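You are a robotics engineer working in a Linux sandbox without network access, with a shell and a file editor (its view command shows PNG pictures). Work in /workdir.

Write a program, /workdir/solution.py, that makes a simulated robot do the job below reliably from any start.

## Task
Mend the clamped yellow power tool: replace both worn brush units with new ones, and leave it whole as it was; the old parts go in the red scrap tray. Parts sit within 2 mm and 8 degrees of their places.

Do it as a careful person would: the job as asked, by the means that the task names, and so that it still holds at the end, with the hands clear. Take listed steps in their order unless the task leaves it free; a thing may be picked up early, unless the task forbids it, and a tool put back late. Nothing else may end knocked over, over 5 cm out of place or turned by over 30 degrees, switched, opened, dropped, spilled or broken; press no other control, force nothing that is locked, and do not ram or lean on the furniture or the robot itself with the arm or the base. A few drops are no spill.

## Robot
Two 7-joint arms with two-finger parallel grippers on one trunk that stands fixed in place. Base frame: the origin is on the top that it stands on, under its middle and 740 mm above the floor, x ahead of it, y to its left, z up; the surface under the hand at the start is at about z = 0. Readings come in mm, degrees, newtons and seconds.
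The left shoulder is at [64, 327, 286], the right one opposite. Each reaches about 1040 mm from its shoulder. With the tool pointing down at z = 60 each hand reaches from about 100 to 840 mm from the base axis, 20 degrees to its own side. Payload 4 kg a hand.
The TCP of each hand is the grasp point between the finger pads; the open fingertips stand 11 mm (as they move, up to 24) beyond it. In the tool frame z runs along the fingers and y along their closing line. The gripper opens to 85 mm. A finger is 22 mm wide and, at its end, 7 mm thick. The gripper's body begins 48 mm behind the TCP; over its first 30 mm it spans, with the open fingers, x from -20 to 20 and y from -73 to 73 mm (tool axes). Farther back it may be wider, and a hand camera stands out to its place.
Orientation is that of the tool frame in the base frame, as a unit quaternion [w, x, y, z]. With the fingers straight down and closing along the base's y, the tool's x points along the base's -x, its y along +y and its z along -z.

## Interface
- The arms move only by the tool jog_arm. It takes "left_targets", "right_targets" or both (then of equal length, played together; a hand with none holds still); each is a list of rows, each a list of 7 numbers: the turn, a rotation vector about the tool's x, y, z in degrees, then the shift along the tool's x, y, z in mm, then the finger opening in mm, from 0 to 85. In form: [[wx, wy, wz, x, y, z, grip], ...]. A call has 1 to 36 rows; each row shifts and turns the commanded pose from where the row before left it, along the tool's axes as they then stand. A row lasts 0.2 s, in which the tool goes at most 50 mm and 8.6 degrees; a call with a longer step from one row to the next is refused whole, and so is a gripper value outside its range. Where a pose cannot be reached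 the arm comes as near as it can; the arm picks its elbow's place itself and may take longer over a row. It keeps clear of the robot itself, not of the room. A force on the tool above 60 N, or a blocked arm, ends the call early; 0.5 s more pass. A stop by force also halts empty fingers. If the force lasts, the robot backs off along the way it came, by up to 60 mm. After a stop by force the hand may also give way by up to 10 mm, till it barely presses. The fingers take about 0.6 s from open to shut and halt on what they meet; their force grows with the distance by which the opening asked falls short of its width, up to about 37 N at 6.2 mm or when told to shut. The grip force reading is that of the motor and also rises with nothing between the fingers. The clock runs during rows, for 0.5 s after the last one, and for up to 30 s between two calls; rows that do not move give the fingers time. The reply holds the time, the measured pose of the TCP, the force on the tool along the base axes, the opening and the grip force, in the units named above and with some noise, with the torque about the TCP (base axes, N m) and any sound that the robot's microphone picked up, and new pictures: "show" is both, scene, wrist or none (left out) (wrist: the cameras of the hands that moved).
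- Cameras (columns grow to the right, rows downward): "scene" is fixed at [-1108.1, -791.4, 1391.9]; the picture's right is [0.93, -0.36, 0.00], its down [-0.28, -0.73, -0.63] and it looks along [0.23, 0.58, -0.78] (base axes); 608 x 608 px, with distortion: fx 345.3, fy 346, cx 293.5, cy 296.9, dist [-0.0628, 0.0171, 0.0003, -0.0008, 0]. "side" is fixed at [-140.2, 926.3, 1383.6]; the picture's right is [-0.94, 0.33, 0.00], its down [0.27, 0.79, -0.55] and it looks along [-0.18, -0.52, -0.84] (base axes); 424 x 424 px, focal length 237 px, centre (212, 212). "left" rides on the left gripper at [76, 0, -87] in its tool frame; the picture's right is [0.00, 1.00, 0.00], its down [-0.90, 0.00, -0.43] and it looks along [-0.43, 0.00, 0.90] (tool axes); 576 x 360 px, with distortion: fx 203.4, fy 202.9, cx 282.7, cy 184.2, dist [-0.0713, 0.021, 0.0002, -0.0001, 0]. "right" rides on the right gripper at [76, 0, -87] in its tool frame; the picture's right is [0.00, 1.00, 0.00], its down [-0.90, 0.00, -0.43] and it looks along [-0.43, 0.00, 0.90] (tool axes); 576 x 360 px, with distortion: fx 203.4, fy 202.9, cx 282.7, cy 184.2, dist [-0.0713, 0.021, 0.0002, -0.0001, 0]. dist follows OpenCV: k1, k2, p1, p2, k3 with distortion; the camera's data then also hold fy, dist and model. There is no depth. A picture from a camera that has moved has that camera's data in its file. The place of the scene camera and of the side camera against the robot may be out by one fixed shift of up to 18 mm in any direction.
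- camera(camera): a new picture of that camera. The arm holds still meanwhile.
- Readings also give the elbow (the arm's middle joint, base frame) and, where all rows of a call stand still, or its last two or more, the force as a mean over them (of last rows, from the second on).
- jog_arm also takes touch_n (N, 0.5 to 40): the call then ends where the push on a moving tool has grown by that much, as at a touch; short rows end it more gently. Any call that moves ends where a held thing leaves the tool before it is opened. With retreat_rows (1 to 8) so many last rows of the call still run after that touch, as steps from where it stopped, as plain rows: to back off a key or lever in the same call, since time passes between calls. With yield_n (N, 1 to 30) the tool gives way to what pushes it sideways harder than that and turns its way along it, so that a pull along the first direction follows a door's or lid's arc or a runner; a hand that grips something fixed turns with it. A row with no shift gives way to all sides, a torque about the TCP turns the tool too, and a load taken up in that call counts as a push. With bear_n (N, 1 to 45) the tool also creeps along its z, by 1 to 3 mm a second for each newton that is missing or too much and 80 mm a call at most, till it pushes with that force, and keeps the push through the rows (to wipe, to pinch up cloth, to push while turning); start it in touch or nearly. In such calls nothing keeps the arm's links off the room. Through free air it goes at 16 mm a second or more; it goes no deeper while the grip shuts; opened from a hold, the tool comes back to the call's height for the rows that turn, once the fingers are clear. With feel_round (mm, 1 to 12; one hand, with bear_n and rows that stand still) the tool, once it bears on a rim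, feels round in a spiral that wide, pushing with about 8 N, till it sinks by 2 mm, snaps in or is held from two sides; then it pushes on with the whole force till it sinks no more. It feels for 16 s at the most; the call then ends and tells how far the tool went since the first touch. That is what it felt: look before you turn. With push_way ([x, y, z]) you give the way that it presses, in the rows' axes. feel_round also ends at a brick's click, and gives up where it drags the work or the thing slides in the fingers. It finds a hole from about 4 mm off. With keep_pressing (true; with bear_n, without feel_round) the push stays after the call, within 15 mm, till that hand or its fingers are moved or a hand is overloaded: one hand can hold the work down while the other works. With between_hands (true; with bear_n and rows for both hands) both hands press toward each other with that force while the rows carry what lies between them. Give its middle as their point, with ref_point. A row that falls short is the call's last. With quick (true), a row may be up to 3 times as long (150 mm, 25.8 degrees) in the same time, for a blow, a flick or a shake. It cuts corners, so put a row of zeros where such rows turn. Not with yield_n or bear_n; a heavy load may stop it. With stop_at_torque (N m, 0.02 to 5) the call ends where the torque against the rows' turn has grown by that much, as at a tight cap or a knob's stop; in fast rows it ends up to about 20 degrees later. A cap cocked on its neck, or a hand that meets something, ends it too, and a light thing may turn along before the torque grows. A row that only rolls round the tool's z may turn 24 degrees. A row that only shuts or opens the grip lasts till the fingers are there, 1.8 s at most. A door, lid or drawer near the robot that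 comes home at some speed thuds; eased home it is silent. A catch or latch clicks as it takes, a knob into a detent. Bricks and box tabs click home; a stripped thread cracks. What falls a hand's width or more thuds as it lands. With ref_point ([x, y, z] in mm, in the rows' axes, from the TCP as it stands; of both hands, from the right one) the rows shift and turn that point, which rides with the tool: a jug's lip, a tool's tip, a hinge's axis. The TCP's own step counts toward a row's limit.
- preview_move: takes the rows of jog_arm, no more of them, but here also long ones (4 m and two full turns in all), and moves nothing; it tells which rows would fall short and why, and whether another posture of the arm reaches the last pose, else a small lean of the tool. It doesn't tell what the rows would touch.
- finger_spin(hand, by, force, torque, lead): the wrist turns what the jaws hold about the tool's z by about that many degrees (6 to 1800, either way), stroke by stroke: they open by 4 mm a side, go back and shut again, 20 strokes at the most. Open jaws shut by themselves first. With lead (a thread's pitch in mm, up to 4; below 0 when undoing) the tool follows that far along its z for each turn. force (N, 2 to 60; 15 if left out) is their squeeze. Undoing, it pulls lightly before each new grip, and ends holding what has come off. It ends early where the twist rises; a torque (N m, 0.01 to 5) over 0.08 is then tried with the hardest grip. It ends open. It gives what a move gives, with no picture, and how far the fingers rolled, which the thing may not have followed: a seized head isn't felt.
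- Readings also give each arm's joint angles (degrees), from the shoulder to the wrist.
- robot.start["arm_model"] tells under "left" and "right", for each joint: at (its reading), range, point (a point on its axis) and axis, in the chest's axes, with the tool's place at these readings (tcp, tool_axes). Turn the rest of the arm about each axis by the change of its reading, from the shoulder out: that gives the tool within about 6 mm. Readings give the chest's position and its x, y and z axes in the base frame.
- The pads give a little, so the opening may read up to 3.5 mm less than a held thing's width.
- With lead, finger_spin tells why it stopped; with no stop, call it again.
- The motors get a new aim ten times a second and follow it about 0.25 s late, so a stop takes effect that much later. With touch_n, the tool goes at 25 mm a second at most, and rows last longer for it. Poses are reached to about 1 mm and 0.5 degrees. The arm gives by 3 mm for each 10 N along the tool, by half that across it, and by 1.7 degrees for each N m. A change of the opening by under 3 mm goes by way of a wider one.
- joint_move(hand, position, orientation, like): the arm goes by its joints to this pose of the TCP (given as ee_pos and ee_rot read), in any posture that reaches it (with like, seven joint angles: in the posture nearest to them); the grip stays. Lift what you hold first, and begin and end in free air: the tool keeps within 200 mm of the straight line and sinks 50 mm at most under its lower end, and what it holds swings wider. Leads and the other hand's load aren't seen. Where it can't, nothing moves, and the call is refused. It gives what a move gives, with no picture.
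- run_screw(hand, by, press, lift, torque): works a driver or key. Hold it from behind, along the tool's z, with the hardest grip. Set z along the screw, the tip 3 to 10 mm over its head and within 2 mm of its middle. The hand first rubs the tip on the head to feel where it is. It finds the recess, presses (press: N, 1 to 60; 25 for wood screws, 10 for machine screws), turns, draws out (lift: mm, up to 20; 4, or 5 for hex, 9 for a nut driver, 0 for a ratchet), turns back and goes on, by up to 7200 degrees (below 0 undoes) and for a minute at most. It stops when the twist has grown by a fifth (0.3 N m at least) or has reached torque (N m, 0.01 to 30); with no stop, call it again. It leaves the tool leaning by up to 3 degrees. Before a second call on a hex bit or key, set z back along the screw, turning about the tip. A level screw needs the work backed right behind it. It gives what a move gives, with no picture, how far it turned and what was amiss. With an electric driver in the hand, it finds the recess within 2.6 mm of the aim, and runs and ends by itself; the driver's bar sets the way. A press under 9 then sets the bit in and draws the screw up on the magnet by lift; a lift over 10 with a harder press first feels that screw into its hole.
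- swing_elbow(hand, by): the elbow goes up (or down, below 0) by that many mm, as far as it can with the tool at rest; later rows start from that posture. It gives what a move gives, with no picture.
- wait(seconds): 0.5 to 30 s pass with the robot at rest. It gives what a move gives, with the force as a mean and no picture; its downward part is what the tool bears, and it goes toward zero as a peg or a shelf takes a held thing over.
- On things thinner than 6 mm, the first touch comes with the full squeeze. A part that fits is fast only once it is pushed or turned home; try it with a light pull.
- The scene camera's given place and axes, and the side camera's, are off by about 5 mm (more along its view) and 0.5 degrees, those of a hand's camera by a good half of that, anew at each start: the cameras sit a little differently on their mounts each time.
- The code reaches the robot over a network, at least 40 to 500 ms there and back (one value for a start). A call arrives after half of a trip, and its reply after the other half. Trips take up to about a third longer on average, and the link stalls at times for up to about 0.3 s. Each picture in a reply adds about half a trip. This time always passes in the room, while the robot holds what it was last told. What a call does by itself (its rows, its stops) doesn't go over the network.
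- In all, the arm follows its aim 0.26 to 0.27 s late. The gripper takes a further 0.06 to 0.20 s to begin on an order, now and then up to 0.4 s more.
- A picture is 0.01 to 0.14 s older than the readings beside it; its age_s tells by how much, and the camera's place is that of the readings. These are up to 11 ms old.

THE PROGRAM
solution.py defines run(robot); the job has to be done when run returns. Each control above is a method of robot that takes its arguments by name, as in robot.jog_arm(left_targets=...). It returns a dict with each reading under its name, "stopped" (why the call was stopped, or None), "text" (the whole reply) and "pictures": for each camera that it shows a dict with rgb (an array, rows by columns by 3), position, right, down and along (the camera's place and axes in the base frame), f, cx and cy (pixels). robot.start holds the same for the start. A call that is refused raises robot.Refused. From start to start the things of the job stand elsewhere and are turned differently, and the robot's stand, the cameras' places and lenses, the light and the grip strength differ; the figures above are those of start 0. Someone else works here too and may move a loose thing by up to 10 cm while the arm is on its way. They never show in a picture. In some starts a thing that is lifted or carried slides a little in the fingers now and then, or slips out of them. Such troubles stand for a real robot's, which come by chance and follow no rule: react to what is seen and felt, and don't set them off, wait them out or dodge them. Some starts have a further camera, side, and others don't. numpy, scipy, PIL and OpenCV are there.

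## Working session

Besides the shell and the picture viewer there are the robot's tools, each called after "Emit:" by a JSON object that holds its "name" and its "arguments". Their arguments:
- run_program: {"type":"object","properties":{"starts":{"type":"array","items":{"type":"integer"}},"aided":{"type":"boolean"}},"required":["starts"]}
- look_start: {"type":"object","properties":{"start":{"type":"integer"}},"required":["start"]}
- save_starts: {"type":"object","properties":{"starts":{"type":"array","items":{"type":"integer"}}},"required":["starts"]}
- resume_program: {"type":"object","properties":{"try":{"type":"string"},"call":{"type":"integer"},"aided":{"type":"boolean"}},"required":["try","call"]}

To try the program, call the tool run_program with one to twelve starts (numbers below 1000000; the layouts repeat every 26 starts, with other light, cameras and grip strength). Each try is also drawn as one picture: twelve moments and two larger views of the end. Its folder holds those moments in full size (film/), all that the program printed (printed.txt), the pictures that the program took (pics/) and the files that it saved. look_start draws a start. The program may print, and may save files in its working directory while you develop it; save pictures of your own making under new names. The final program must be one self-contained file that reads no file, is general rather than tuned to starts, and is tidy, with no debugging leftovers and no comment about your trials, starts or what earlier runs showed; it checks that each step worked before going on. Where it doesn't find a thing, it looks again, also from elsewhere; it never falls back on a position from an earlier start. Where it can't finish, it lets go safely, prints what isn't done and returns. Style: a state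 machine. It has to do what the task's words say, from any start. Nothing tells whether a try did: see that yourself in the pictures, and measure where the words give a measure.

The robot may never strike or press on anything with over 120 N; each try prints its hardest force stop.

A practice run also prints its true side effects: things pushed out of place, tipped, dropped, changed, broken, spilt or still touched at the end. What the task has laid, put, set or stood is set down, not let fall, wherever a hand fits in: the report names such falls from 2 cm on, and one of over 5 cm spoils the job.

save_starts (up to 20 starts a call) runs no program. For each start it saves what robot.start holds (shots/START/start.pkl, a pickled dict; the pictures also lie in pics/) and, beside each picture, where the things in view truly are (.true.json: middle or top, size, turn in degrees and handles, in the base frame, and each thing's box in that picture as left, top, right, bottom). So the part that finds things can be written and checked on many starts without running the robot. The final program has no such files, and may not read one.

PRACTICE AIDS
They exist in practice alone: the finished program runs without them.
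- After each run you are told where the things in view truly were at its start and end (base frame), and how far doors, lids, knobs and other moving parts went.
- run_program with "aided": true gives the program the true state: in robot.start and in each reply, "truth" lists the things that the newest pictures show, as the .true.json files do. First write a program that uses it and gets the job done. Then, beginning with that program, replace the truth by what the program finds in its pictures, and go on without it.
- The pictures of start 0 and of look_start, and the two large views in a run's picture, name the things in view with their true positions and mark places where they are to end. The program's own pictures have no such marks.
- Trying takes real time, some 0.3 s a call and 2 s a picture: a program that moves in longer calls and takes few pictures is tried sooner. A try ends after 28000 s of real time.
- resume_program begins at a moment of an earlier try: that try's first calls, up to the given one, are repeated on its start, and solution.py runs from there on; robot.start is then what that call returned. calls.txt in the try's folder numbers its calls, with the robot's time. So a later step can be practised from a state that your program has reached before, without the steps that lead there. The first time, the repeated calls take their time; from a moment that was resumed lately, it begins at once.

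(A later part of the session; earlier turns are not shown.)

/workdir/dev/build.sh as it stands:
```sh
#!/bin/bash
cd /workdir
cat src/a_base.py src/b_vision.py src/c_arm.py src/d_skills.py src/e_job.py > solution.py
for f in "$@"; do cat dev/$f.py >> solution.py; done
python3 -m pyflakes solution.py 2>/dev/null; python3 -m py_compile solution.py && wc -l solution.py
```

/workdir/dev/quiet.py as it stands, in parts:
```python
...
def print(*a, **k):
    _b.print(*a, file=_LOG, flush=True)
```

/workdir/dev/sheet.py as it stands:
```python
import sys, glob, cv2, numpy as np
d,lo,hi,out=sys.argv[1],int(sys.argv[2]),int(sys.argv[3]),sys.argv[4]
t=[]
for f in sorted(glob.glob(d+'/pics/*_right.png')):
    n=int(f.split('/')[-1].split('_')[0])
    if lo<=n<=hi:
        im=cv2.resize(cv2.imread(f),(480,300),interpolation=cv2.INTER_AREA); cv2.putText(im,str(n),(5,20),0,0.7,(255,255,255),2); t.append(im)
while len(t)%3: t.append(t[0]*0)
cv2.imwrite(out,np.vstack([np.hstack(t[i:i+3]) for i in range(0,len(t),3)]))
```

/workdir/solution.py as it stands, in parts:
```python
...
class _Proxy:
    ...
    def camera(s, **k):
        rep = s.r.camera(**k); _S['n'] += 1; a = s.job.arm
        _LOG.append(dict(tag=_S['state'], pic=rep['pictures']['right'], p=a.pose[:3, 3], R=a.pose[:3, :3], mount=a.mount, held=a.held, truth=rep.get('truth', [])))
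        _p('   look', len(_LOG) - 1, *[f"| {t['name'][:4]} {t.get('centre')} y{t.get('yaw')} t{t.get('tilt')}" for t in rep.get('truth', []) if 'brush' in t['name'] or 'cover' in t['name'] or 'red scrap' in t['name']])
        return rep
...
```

```bash
cd /workdir; for s in 139012 106789; do echo "#### $s"; awk '/== scrap_unit|== check_tray/{p=1} /== check_pockets|== pull/{p=0} p' runs/041_start$s/log.txt | cut -c1-190; grep "== open_cover" runs/041_start$s/log.txt; done; python3 dev/sheet.py runs/041_start139012 80 130 tmp/a.png; python3 dev/sheet.py runs/041_start106789 80 130 tmp/b.png; python3 -c "
import cv2,numpy as np
cv2.imwrite('/workdir/tmp/c.png',np.vstack([cv2.imread('/workdir/tmp/a.png'),cv2.imread('/workdir/tmp/b.png')]))"
```

```text
#### 139012
== scrap_unit cover=parked ['empty', 'worn'] scrapped=0 real 338 tail[[318,-348]] new [[19,188],[10,145],[383,-45]] scra[[32,-210]]
   #64 t152 n6  [171.9  17.6 146.7] yaw -179.7 z[ 0.  0. -1.] f [0.3, -0.3, 0.3] open 15.9 38.7  
   #65 t156 n12  [  39.9 -183.4  146.8] yaw -177.7 z[ 0.27 -0.27 -0.93] f [-0.9, 0.0, -0.1] open 15.9 38.9  
   #66 t159 n11 {'touch_n': 8} [  39.8 -184.1   97.6] yaw -177.7 z[ 0.26 -0.27 -0.93] f [-0.1, 0.7, -0.1] open 15.9 38.7  
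   look 11
      match scrap tray 0.81 [  31.9 -210.4   22. ] yaw 90.0 z[0. 0. 1.]
      soot 0
   #69 t162 n4  [  41.7 -201.4   97.7] yaw -176.9 z[ 0.31 -0.31 -0.9 ] f [0.5, -0.8, 0.0] open 15.9 39.0  
   #70 t165 n8 {'touch_n': 8} [  42.6 -201.4   67.9] yaw -176.9 z[ 0.31 -0.31 -0.9 ] f [0.1, 0.4, -0.4] open 15.9 38.7  
   #71 t168 n16 {'touch_n': 3} [  42.2 -200.8   45.6] yaw -176.9 z[ 0.31 -0.31 -0.9 ] f [-1.0, 0.3, 1.6] open 15.9 39.0 stopped in row 10 (right hand): the forc 
   #72 t170 n3  [  42.2 -200.9   45.6] yaw -176.9 z[ 0.31 -0.31 -0.9 ] f [0.5, 1.0, -0.4] open 31.9 0.0  
   #73 t172 n6  [  32.8 -192.    72.2] yaw -176.9 z[ 0.31 -0.31 -0.9 ] f [0.4, 1.0, -0.1] open 31.9 0.1  
== check_tray cover=parked ['empty', 'worn'] scrapped=0 real 412 tail[[318,-348]] new [[19,188],[10,145],[383,-45]] scra[[32,-210]]
   #75 t174 n5  [  33.4 -191.9   96.6] yaw -177.0 z[ 0.31 -0.31 -0.9 ] f [0.0, 0.4, 0.0] open 31.9 0.1  
   #76 t177 n4  [  40.9 -183.9   97.2] yaw -178.0 z[ 0.26 -0.27 -0.93] f [-0.1, -0.1, 0.2] open 31.9 0.0  
   look 12
      match scrap tray 0.81 [  31.9 -210.4   22. ] yaw 90.0 z[0. 0. 1.]
      soot 377
== scrap_unit cover=parked ['empty', 'empty'] scrapped=1 real 458 tail[[318,-348]] new [[19,188],[10,145],[383,-45]] scra[[32,-210]]
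   #91 t206 n6  [130.2  16.9 145.4] yaw 180.0 z[ 0.  0. -1.] f [0.4, 0.4, 0.4] open 15.9 39.4  
   #92 t209 n11  [  40.8 -183.8  146.4] yaw -177.8 z[ 0.26 -0.26 -0.93] f [0.0, 0.0, -0.6] open 15.9 39.1  
   #93 t212 n11 {'touch_n': 8} [  41.2 -183.8   98.2] yaw -177.8 z[ 0.26 -0.26 -0.93] f [0.5, 0.4, -0.1] open 15.9 38.8  
   look 14
      match scrap tray 0.79 [  31.9 -210.4   22. ] yaw 90.0 z[0. 0. 1.]
      soot 374
   #96 t216 n6  [   3.9 -201.5   98.7] yaw -176.9 z[ 0.31 -0.31 -0.9 ] f [-0.2, 0.4, -0.2] open 15.9 39.0  
   #97 t218 n8 {'touch_n': 8} [   4.1 -202.4   65.8] yaw -176.8 z[ 0.31 -0.31 -0.9 ] f [0.2, -0.9, -0.9] open 15.9 39.2  
   #98 t221 n16 {'touch_n': 3} [   3.7 -202.6   43.9] yaw -176.9 z[ 0.31 -0.31 -0.9 ] f [0.0, 0.5, 1.3] open 15.9 39.3 stopped in row 9 (right hand): the force 
   #99 t223 n3  [   3.8 -202.7   43.8] yaw -176.9 z[ 0.31 -0.31 -0.9 ] f [0.2, 0.0, -0.6] open 31.9 0.1  
   #100 t226 n6  [  -5.3 -192.8   71. ] yaw -176.9 z[ 0.31 -0.31 -0.9 ] f [-0.3, 0.2, 0.5] open 31.9 0.0  
== check_tray cover=parked ['empty', 'empty'] scrapped=1 real 486 tail[[318,-348]] new [[19,188],[10,145],[383,-45]] scra[[32,-210]]
   #102 t228 n5  [  -5.2 -193.4   97.9] yaw -176.9 z[ 0.31 -0.31 -0.9 ] f [-0.1, -0.7, -0.6] open 31.9 0.1  
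   #103 t230 n6  [  41.  -183.9   97.5] yaw -177.7 z[ 0.27 -0.27 -0.93] f [-0.1, -0.5, 0.1] open 31.9 0.1  
   look 15
      match scrap tray 0.79 [  31.9 -210.4   22. ] yaw 90.0 z[0. 0. 1.]
      soot 821
== open_cover cover=shut ['worn', 'worn'] scrapped=0 real 169 new [[19,188],[10,145],[383,-45]] scra[[32,-210]]
#### 106789
== scrap_unit cover=parked ['empty', 'worn'] scrapped=0 real 296 tail[[318,-324]] new [[7,164],[1,120]] scra[[30,-214]]
   #64 t137 n6  [173.2  17.2 145.9] yaw 180.0 z[ 0.  0. -1.] f [-0.1, -0.4, -0.1] open 16.0 42.1  
   #65 t140 n12  [  39.7 -187.1  147. ] yaw -177.9 z[ 0.26 -0.26 -0.93] f [0.2, -0.1, 0.5] open 16.0 41.5  
   #66 t143 n11 {'touch_n': 8} [  38.9 -186.6   98. ] yaw -177.9 z[ 0.26 -0.26 -0.93] f [-0.2, -0.2, 0.0] open 16.0 41.5  
   look 11
      match scrap tray 0.79 [  29.9 -208.3   22. ] yaw 90.0 z[0. 0. 1.]
      soot 0
   #69 t146 n5  [  42.1 -199.    97.9] yaw -177.0 z[ 0.3  -0.31 -0.9 ] f [0.7, -0.6, -0.5] open 16.0 41.2  
   #70 t148 n8 {'touch_n': 8} [  42.5 -199.1   68.5] yaw -177.0 z[ 0.31 -0.31 -0.9 ] f [0.0, 0.6, 0.9] open 16.0 41.8  
   #71 t150 n16 {'touch_n': 3} [  42.1 -199.6   47. ] yaw -177.0 z[ 0.31 -0.31 -0.9 ] f [-0.1, 0.5, 1.8] open 16.0 42.0 stopped in row 9 (right hand): the force 
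   #72 t152 n3  [  42.1 -199.6   47. ] yaw -177.0 z[ 0.31 -0.31 -0.9 ] f [0.5, 0.2, 0.0] open 32.0 0.1  
   #73 t154 n6  [  32.  -190.3   73.8] yaw -177.1 z[ 0.31 -0.31 -0.9 ] f [0.4, -0.5, 0.0] open 32.0 0.1  
== check_tray cover=parked ['empty', 'worn'] scrapped=0 real 355 tail[[318,-324]] new [[7,164],[1,120]] scra[[30,-208]]
   #75 t156 n5  [  32.5 -190.4   97.7] yaw -177.1 z[ 0.31 -0.31 -0.9 ] f [0.4, -0.6, 0.6] open 32.0 0.1  
   #76 t158 n4  [  38.5 -182.4   97.2] yaw -177.9 z[ 0.27 -0.27 -0.93] f [-0.4, 0.5, 0.2] open 32.0 0.1  
   look 12
      match scrap tray 0.81 [  29.9 -208.3   22. ] yaw 90.0 z[0. 0. 1.]
      soot 399
== scrap_unit cover=parked ['empty', 'empty'] scrapped=1 real 423 tail[[318,-324]] new [[7,164],[1,120]] scra[[30,-208]]
   #91 t183 n6  [129.7  18.1 145.2] yaw 180.0 z[ 0.  0. -1.] f [0.8, -0.8, -0.9] open 15.9 42.2  
   #92 t186 n11  [  37.8 -182.2  146.3] yaw -177.8 z[ 0.26 -0.26 -0.93] f [-1.1, 0.7, -0.8] open 15.9 42.3  
   #93 t189 n11 {'touch_n': 8} [  37.2 -181.8   98.1] yaw -177.8 z[ 0.27 -0.27 -0.93] f [0.3, -0.4, 0.1] open 15.9 41.6  
   look 14
      match scrap tray 0.78 [  29.9 -208.3   22. ] yaw 90.0 z[0. 0. 1.]
      soot 405
   #96 t191 n6  [   0.5 -199.2   97.8] yaw -176.9 z[ 0.31 -0.31 -0.9 ] f [0.3, 1.1, -0.6] open 15.9 41.7  
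   #97 t194 n8 {'touch_n': 8} [   1.  -200.4   65.6] yaw -177.0 z[ 0.31 -0.31 -0.9 ] f [-0.3, -0.3, 0.6] open 15.9 41.7  
   #98 t196 n16 {'touch_n': 3} [   0.8 -199.5   44.5] yaw -177.0 z[ 0.31 -0.31 -0.9 ] f [-0.1, -1.1, 0.4] open 15.9 41.9 stopped in row 9 (right hand): the force 
   #99 t198 n3  [   0.8 -199.5   44.5] yaw -177.0 z[ 0.31 -0.31 -0.9 ] f [0.4, -0.5, 0.0] open 31.6 0.1  
   #100 t200 n6  [  -8.6 -189.8   72. ] yaw -177.0 z[ 0.31 -0.31 -0.9 ] f [0.5, 0.0, 0.7] open 31.8 0.1  
== check_tray cover=parked ['empty', 'empty'] scrapped=1 real 457 tail[[318,-324]] new [[7,164],[1,120]] scra[[30,-208]]
   #102 t202 n5  [  -9.  -190.3   98. ] yaw -177.0 z[ 0.31 -0.31 -0.9 ] f [0.5, -0.5, -0.1] open 31.8 0.0  
   #103 t204 n6  [  37.8 -182.6   97.2] yaw -177.9 z[ 0.26 -0.26 -0.93] f [-0.1, -0.7, 0.4] open 31.6 0.1  
   look 15
      match scrap tray 0.78 [  29.9 -208.3   22. ] yaw 90.0 z[0. 0. 1.]
      soot 872
== open_cover cover=shut ['worn', 'worn'] scrapped=0 real 164 new [[7,164],[1,120]] scra[[30,-214]]
```

View /workdir/tmp/c.png

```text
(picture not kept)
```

```bash
cd /workdir; awk '/== seat_unit/{n++} n>=2' runs/041_start84567/log.txt | head -60 | cut -c1-200
```

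```text
== seat_unit cover=parked ['new', 'empty'] scrapped=2 real 602 tail[[318,-324]] scra[[33,-208]]
      previews refused 2 right hand would fall short: row 16, 17, 18, 19 (row 16: joint 6, 7 at its end (1 is at the shoulder); short by 11.0 mm and 11.0 degrees; another posture of the
   #191 t335 n7  [  9.8 105.6 146. ] yaw -170.8 z[-0.  0. -1.] f [0.0, 0.8, 0.4] open 16.3 38.9  
   #192 t340 n28  [ 99.   41.4 146. ] yaw 51.8 z[ 0.  0. -1.] f [0.1, 0.0, 0.1] open 6.1 0.1 stopped in row 19 (right hand): the held 
== check_pockets cover=parked ['new', 'empty'] scrapped=2 real 612 tail[[318,-324]] new [[101,45]] scra[[33,-208]]
   #194 t341 n3  [ 98.1  40.5 150.5] yaw 52.0 z[-0.  0. -1.] f [0.1, 0.5, -0.1] open 6.1 0.0  
   #195 t344 n10  [149.8 -28.4 150.1] yaw 89.9 z[ 0.  0. -1.] f [0.6, -0.9, 0.0] open 6.1 0.1  
   look 29
      content new
      content empty
== fetch_unit cover=parked ['new', 'empty'] scrapped=2 real 617 tail[[318,-324]] new [[101,45]] scra[[33,-208]]
   #198 t348 n16  [135.8  44.3 150.5] yaw -179.9 z[-0. -0. -1.] f [-0.5, -0.4, 0.9] open 6.1 0.1  
   #199 t350 n5 {'touch_n': 8} [136.2  44.6 134.7] yaw 180.0 z[-0. -0. -1.] f [-0.4, 0.1, 0.4] open 6.1 0.0  
   look 30
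      match new brush unit 
      match new brush unit 
   #202 t355 n7  [135.5  44.4 220.4] yaw -179.9 z[-0. -0. -1.] f [0.0, -0.3, 0.4] open 6.1 0.1  
   look 31
      scan new brush unit 0.60 [183. -38.] | 0.58 [194. 112.] | 0.57 [ 267. -286.] | 0.52 [287. 335.] | 0.51 [134. 130.] | 0.51 [68. 65.]
      suggested new brush unit
   #205 t363 n8  [136.5  44.  329.9] yaw -179.9 z[-0. -0. -1.] f [0.1, 0.3, 0.8] open 6.1 0.0  
   #206 t365 n3  [136.5  44.  329.7] yaw 180.0 z[-0. -0. -1.] f [0.6, 0.3, 0.2] open 85.1 0.0  
   #207 t367 n7  [230.9  20.2 329.8] yaw 180.0 z[-0. -0. -1.] f [0.5, 0.6, 0.4] open 85.1 0.1  
   look 32
   #210 t369 n7  [229.7 -59.8 330. ] yaw 180.0 z[ 0. -0. -1.] f [0.4, 0.0, -0.1] open 85.1 0.2  
   look 33
      scan new brush unit 0.67 [334. 343.] | 0.62 [132. -31.] | 0.62 [ 279. -285.] | 0.59 [107.  93.] | 0.58 [177. -36.] | 0.57 [195.  94.]
      changes new brush unit [  29. -215.] [  53. -219.]
      scan new brush unit 0.67 [336. 368.] | 0.62 [170.  30.] | 0.59 [ 280. -288.] | 0.59 [132. -25.] | 0.59 [267. 336.] | 0.58 [179. -25.]
      changes new brush unit [  49. -217.] [  42. -493.]
      suggested new brush unit [  35. -489.]
      previews refused 4 right hand would fall short: row 5, 6, 7, 8, 9, 10, 11, 12, 13, 14, 15, 16, 17, 18, 19 (row 5: joint 4 at its end (1 is at the shoulder); short by 24.0 mm and 1
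   #217 t389 n18  [  93.3 -513.   329.3] yaw -177.9 z[-0.26  0.27 -0.93] f [0.9, -0.4, 1.0] open 85.1 0.1  
   #218 t397 n36 {'touch_n': 8} [  92.7 -511.9  150.2] yaw -177.8 z[-0.26  0.26 -0.93] f [0.6, 0.7, 0.5] open 85.1 0.0  
   #219 t400 n16 {'touch_n': 8} [  93.6 -511.9   78.4] yaw -177.7 z[-0.26  0.27 -0.93] f [0.6, 0.7, 0.1] open 85.1 0.0  
   look 34
      match new brush unit 
      match new brush unit 
      suggested new brush unit
      previews refused 24 right hand would fall short: row 4, 5, 6, 7, 8, 9, 10, 11, 12, 13, 14, 15, 16, 17, 18, 19 (row 4: the arm would meet the robot's body; short by 40.0 mm and 21.0
   #246 t411 n12  [  93.5 -511.7  331.2] yaw -177.7 z[-0.27  0.26 -0.93] f [-0.1, -0.4, 0.5] open 85.1 0.0  
   #247 t417 n23  [419.7  19.5 331.2] yaw 179.9 z[ 0. -0. -1.] f [-0.7, -0.1, -0.3] open 85.1 0.1  
   #248 t418 n2  [419.7  19.9 328.9] yaw 179.9 z[ 0. -0. -1.] f [0.7, 0.1, -0.2] open 85.1 0.2  
   look 35
   #251 t420 n7  [421.  -60.4 330.1] yaw 180.0 z[ 0.  0. -1.] f [-1.1, -0.7, -0.4] open 85.1 0.0  
   look 36
      scan new brush unit 0.68 [ 283. -287.] | 0.67 [ 351. -285.] | 0.64 [ 321. -285.] | 0.64 [249. 331.] | 0.62 [278. 342.] | 0.62 [512.  29.]
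      scan new brush unit 0.68 [ 284. -289.] | 0.65 [ 349. -289.] | 0.64 [277. 367.] | 0.63 [241. 337.] | 0.63 [ 313. -288.] | 0.62 [ 312. -341.]
      suggested new brush unit
   #254 t433 n13  [ 250.4 -289.4  328.9] yaw 180.0 z[ 0.  0. -1.] f [-0.5, -0.5, -0.7] open 85.1 0.1  
   look 37
   #257 t435 n7  [ 249.9 -368.5  329.9] yaw 180.0 z[ 0.  0. -1.] f [0.4, -0.2, -0.3] open 85.1 0.0  
   look 38
      scan new brush unit 0.62 [166. 178.] | 0.60 [125. 176.] | 0.56 [136. -27.] | 0.54 [300. 176.] | 0.54 [ 350. -856.] | 0.53 [332.  37.]
      scan new brush unit 0.61 [ 158. -865.] | 0.61 [132. -23.] | 0.57 [ 347. -854.] | 0.56 [170. -21.] | 0.54 [ 279. -348.] | 0.54 [301. 185.]
      suggested new brush unit
   #260 t450 n23  [251.4 258.9 330.5] yaw 180.0 z[ 0.  0. -1.] f [0.1, 0.4, -1.1] open 85.1 0.0  
   look 39
   #263 t452 n7  [249.5 179.7 330.8] yaw 180.0 z[ 0.  0. -1.] f [0.3, -0.5, 0.1] open 85.1 0.1  
   look 40
```

```bash
cd /workdir; awk '/== seat_unit/{n++} n>=2' runs/041_start84567/log.txt | sed -n '61,200p' | grep -E "^==|suggested|changes|refused|match|look" | cut -c1-130 | tr '\n' ';' | sed 's/  */ /g' | cut -c1-3500; ls runs/041_start84567/pics | grep right.png | tr '\n' ' '
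cat > tmp/probe.py <<'EOF'
def run(robot):
    for cam in ('scene', 'side', 'right', 'left'):
        try:
            r = robot.camera(camera=cam)
        except robot.Refused:
            continue
        print(cam, [(t['name'], t.get('centre'), t.get('yaw'), t.get('tilt')) for t in r.get('truth', []) if 'brush' in t['name'] or 'cover' in t['name']])
EOF
cp tmp/probe.py solution.py
```

```text
 suggested new brush unit [ 278. -282.] [157. 580.]; look 41; match new brush unit ; match new brush unit 0.50 [ 283.9 -301.9 8.7] yaw -90.0 z[-0. -1. 0.];== fetch_unit cover=parked ['new', 'empty'] scrapped=2 real 856 tail[[318,-324]] scra[[33,-208]]; previews refused 7 right hand would fall short: row 10, 11, 12, 13, 14, 15, 16, 17, 18, 19 (row 10: the arm would meet the o; look 42; look 43; changes new brush unit [ 29. -215.] [ 53. -219.] [451. 196.]; changes new brush unit [ 45. -490.] [ 48. -217.] [ 469. -310.] [499. 217.] [ 513. -346.]; suggested new brush unit; look 44; look 45; changes new brush unit [ -8. 154.] [ -1. 109.] [-1. 8.] [-2. 59.] [ 99. 476.] [147. 239.]; changes new brush unit [-7. 57.] [ -6. 150.] [ 3. 105.]; suggested new brush unit [-1. 57.] [-6. -6.] [-5. 24.]; previews refused 1 right hand would fall short: row 14, 15, 16, 17, 18, 19 (row 14: the arm would meet the robot's body; sho; look 46; match new brush unit ; match new brush unit ; previews refused 80 right hand would fall short: row 7, 8, 9, 10, 11, 12, 13, 14, 15, 16, 17 (row 7: the arm would meet the ; look 47; look 48; suggested new brush unit; look 49; look 50; suggested new brush unit; look 51; look 52; suggested new brush unit [ 275. -284.] [157. 581.]; look 53; match new brush unit ; match new brush unit 0.49 [ 283.6 -302.4 8.7] yaw -90.0 z[-0. -1. 0.];== fetch_unit cover=parked ['new', 'empty']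 scrapped=2 real 1079 tail[[318,-324]] scra[[33,-208]]; previews refused 7 right hand would fall short: row 10, 11, 12, 13, 14, 15, 16, 17, 18, 19 (row 10: the arm would meet the o; look 54; look 55; changes new brush unit [ 30. -216.] [ 53. -220.]; changes new brush unit [ 53. -218.]; suggested new brush unit; previews refused 2 right hand would fall short: row 6, 7, 8, 9, 10, 11, 12, 13, 14, 15, 16, 17, 18, 19 (row 6: joint 3, 7 at; look 56; look 57; changes new brush unit [ -91. -107.] [ -8. 154.] [-18. 64.] [ -1. 109.] [-1. 8.] [-2. 59.] [133. 325.]; changes new brush unit [-9. 57.] [ -6. 150.] [ 3. 105.]; suggested new brush unit [-5. 1.] [-2. 59.] [-5. 23.]; previews refused 14 right hand would fall short: row 10, 11, 12, 13, 14, 15, 16, 17, 18, 19 (row 10: the arm would meet the ; look 58; match new brush unit ; match new brush unit ; previews refused 1 right hand would fall short: row 18 (row 18: the arm would meet the robot's body; short by 27.0 mm and 0.; look 59; match new brush unit ; match new brush unit ; previews refused 1 right hand would fall short: row 7, 8, 9, 10, 11, 12, 13, 14, 15, 16, 17 (row 7: the arm would meet the r; look 60; look 61; suggested new brush unit; look 62; look 63; suggested new brush unit; look 64; look 65; suggested new brush unit [ 274. -283.] [157. 576.]; look 66; match new brush unit ; match new brush unit 0.49 [ 284. -302.3 8.7] yaw -90.0 z[-0. -1. 0.];== fetch_unit cover=parked ['new', 'empty'] scrapped=2 real 1326 tail[[318,-324]] scra[[33,-208]]; previews refused 7 right hand would fall short: row 10, 11, 12, 13, 14, 15, 16, 17, 18, 19 (row 10: the arm would meet the o;
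000_right.png 004_right.png 008_right.png 013_right.png 017_right.png 022_right.png 027_right.png 032_right.png 037_right.png 040_right.png 050_right.png 068_right.png 073_right.png 081_right.png 085_right.png 100_right.png 115_right.png 127_right.png 131_right.png 146_right.png 157_right.png 162_right.png 167_right.png 173_right.png 176_right.png 185_right.png 202_right.png 206_right.png 212_right.png 215_right.png 228_right.png 232_right.png 236_right.png 241_right.png 244_right.png 254_right.png 284_right.png 287_right.png 291_right.png 294_right.png 297_right.png 301_right.png 307_right.png 318_right.png 321_right.png 326_right.png 329_right.png 335_right.png 424_right.png 427_right.png 430_right.png 433_right.png 437_right.png 440_right.png 446_right.png 457_right.png 460_right.png 467_right.png 470_right.png 488_right.png 494_right.png 503_right.png 506_right.png 509_right.png 512_right.png 516_right.png 519_right.png 524_right.png 
```

Emit:
{"name": "resume_program", "arguments": {"try": "041_start84567", "call": 199, "aided": true}}

```text
start 84567: the program ran to its end; ended at 335 s after 4 calls; force stops 0; side effects: none; picture: runs/042_start84567/film.png
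truly, at the start (base frame, mm): tail cover middle [151.0, 5.0, 68.0], turned -90.0 degrees; scrap tray top [31.0, -210.0, 4.0], turned -93.0 degrees; grinder leaflet middle [346.0, 200.0, 133.0], turned -77.0 degrees; loose mains plug middle [427.0, -160.0, 12.0], turned -90.0 degrees; black mains lead middle [377.0, -194.0, 8.0]
truly, at the end (base frame, mm): new brush unit middle [6.0, 105.0, 17.0], turned -81.0 degrees; new brush unit middle [-1.0, 148.0, 17.0], turned -73.0 degrees; tail cover middle [310.0, -323.0, 12.0], turned 163.0 degrees; worn brush unit middle [168.0, 17.0, 59.0], turned -90.0 degrees; worn brush unit middle [134.0, 17.0, 59.0], turned 90.0 degrees; scrap tray top [31.0, -210.0, 4.0], turned -93.0 degrees; grinder leaflet middle [346.0, 200.0, 133.0], turned -77.0 degrees; black mains lead middle [377.0, -194.0, 8.0]; loose mains plug middle [427.0, -160.0, 12.0], turned -90.0 degrees; battery cell middle [224.0, -428.0, 14.0], turned 0.0 degrees; battery cell middle [138.0, -428.0, 14.0], turned 180.0 degrees; battery cell middle [224.0, -467.0, 14.0], turned 0.0 degrees; red scrap tray middle [31.0, -210.0, 11.0], turned -93.0 degrees; battery cell middle [138.0, -467.0, 14.0], turned 180.0 degrees; battery cell middle [224.0, -506.0, 14.0], turned 180.0 degrees; cell rack middle [181.0, -505.0, 4.0], turned -90.0 degrees
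scene [('tail cover', [310.0, -323.0, 12.0], 163.0, 0)]
side [('tail cover', [310.0, -323.0, 12.0], 163.0, 0)]
right [('new brush unit', [6.0, 105.0, 17.0], -81.0, 0), ('new brush unit', [-1.0, 148.0, 17.0], -73.0, 0), ('tail cover', [310.0, -323.0, 12.0], 163.0, 0), ('worn brush unit', [168.0, 17.0, 59.0], -90.0, 0), ('worn brush unit', [134.0, 17.0, 59.0], 90.0, 0)]
left [('new brush unit', [6.0, 105.0, 17.0], -81.0, 0), ('new brush unit', [-1.0, 148.0, 17.0], -73.0, 0), ('tail cover', [310.0, -323.0, 12.0], 163.0, 0), ('worn brush unit', [168.0, 17.0, 59.0], -90.0, 0), ('worn brush unit', [134.0, 17.0, 59.0], 90.0, 0)]
```

```bash
cd /workdir; python3 - <<'EOF'
import cv2, numpy as np
d='runs/041_start84567/pics/'
t=[]
for n in (228,232,236,301,326,329):
    im=cv2.resize(cv2.imread(d+'%03d_right.png'%n),None,fx=1.3,fy=1.3,interpolation=cv2.INTER_CUBIC); cv2.putText(im,str(n),(5,20),0,0.7,(255,255,255),2); t.append(im)
cv2.imwrite('tmp/a.png',np.vstack([np.hstack(t[i:i+2]) for i in (0,2,4)]))
EOF
grep -n "held" runs/041_start84567/log.txt | cut -c1-250; sed -n '/#68 /,+0p' runs/041_start84567/log.txt | head -1 | cut -c1-100
```

```text
56:   #50 t98 n7  [ 316.9 -322.3   62.8] yaw 0.2 z[-0.01 -0.02 -1.  ] f [-0.3, -0.3, 1.0] open 41.6 0.0 stopped in row 3 (right hand): the held  
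222:   #192 t340 n28  [ 99.   41.4 146. ] yaw 51.8 z[ 0.  0. -1.] f [0.1, 0.0, 0.1] open 6.1 0.1 stopped in row 19 (right hand): the held 
   #68 t134 n13 {'touch_n': 4} [ 316.  -323.4   24. ] yaw -0.5 z[-0.21  0.   -0.98] f [0.1, 0.0, 0.1
```

View /workdir/tmp/a.png

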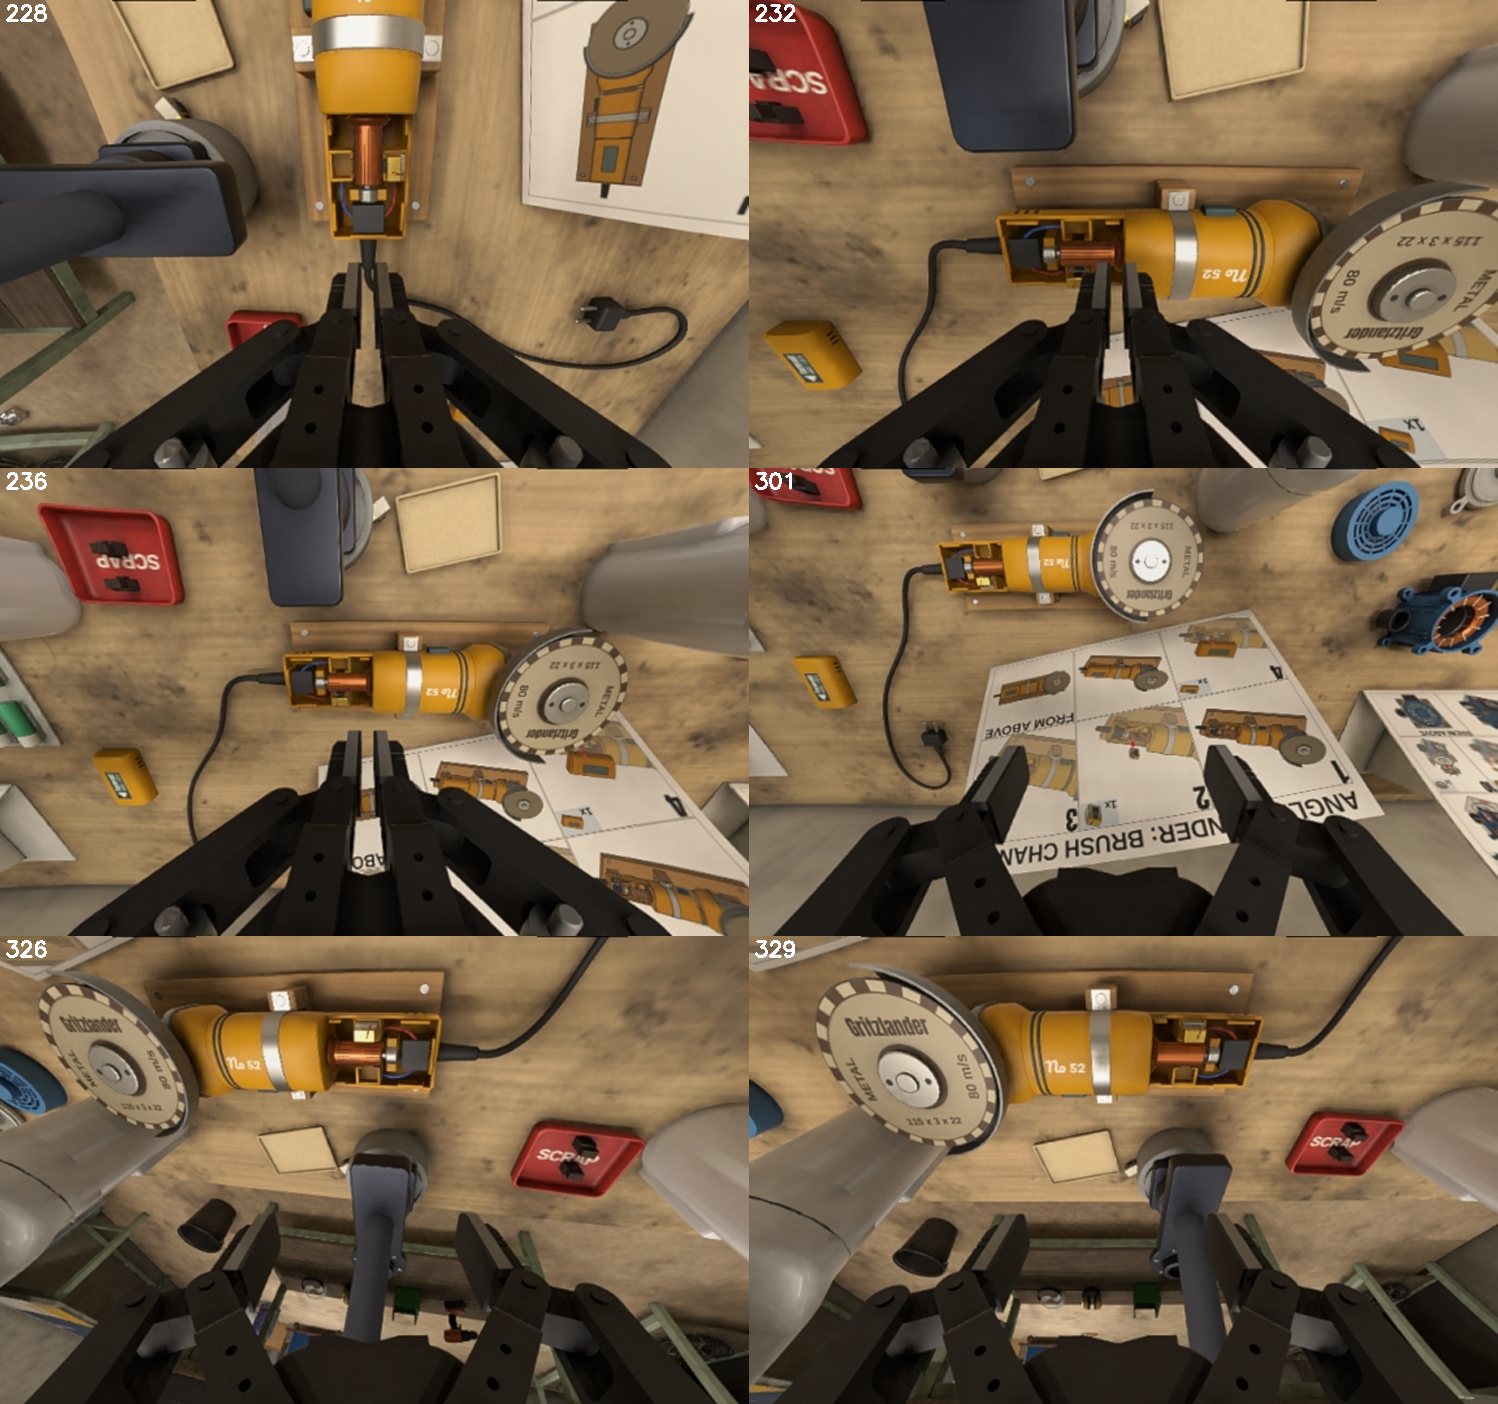

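```bash
cd /workdir; dev/build.sh trace
```

```text
1277 solution.py
```

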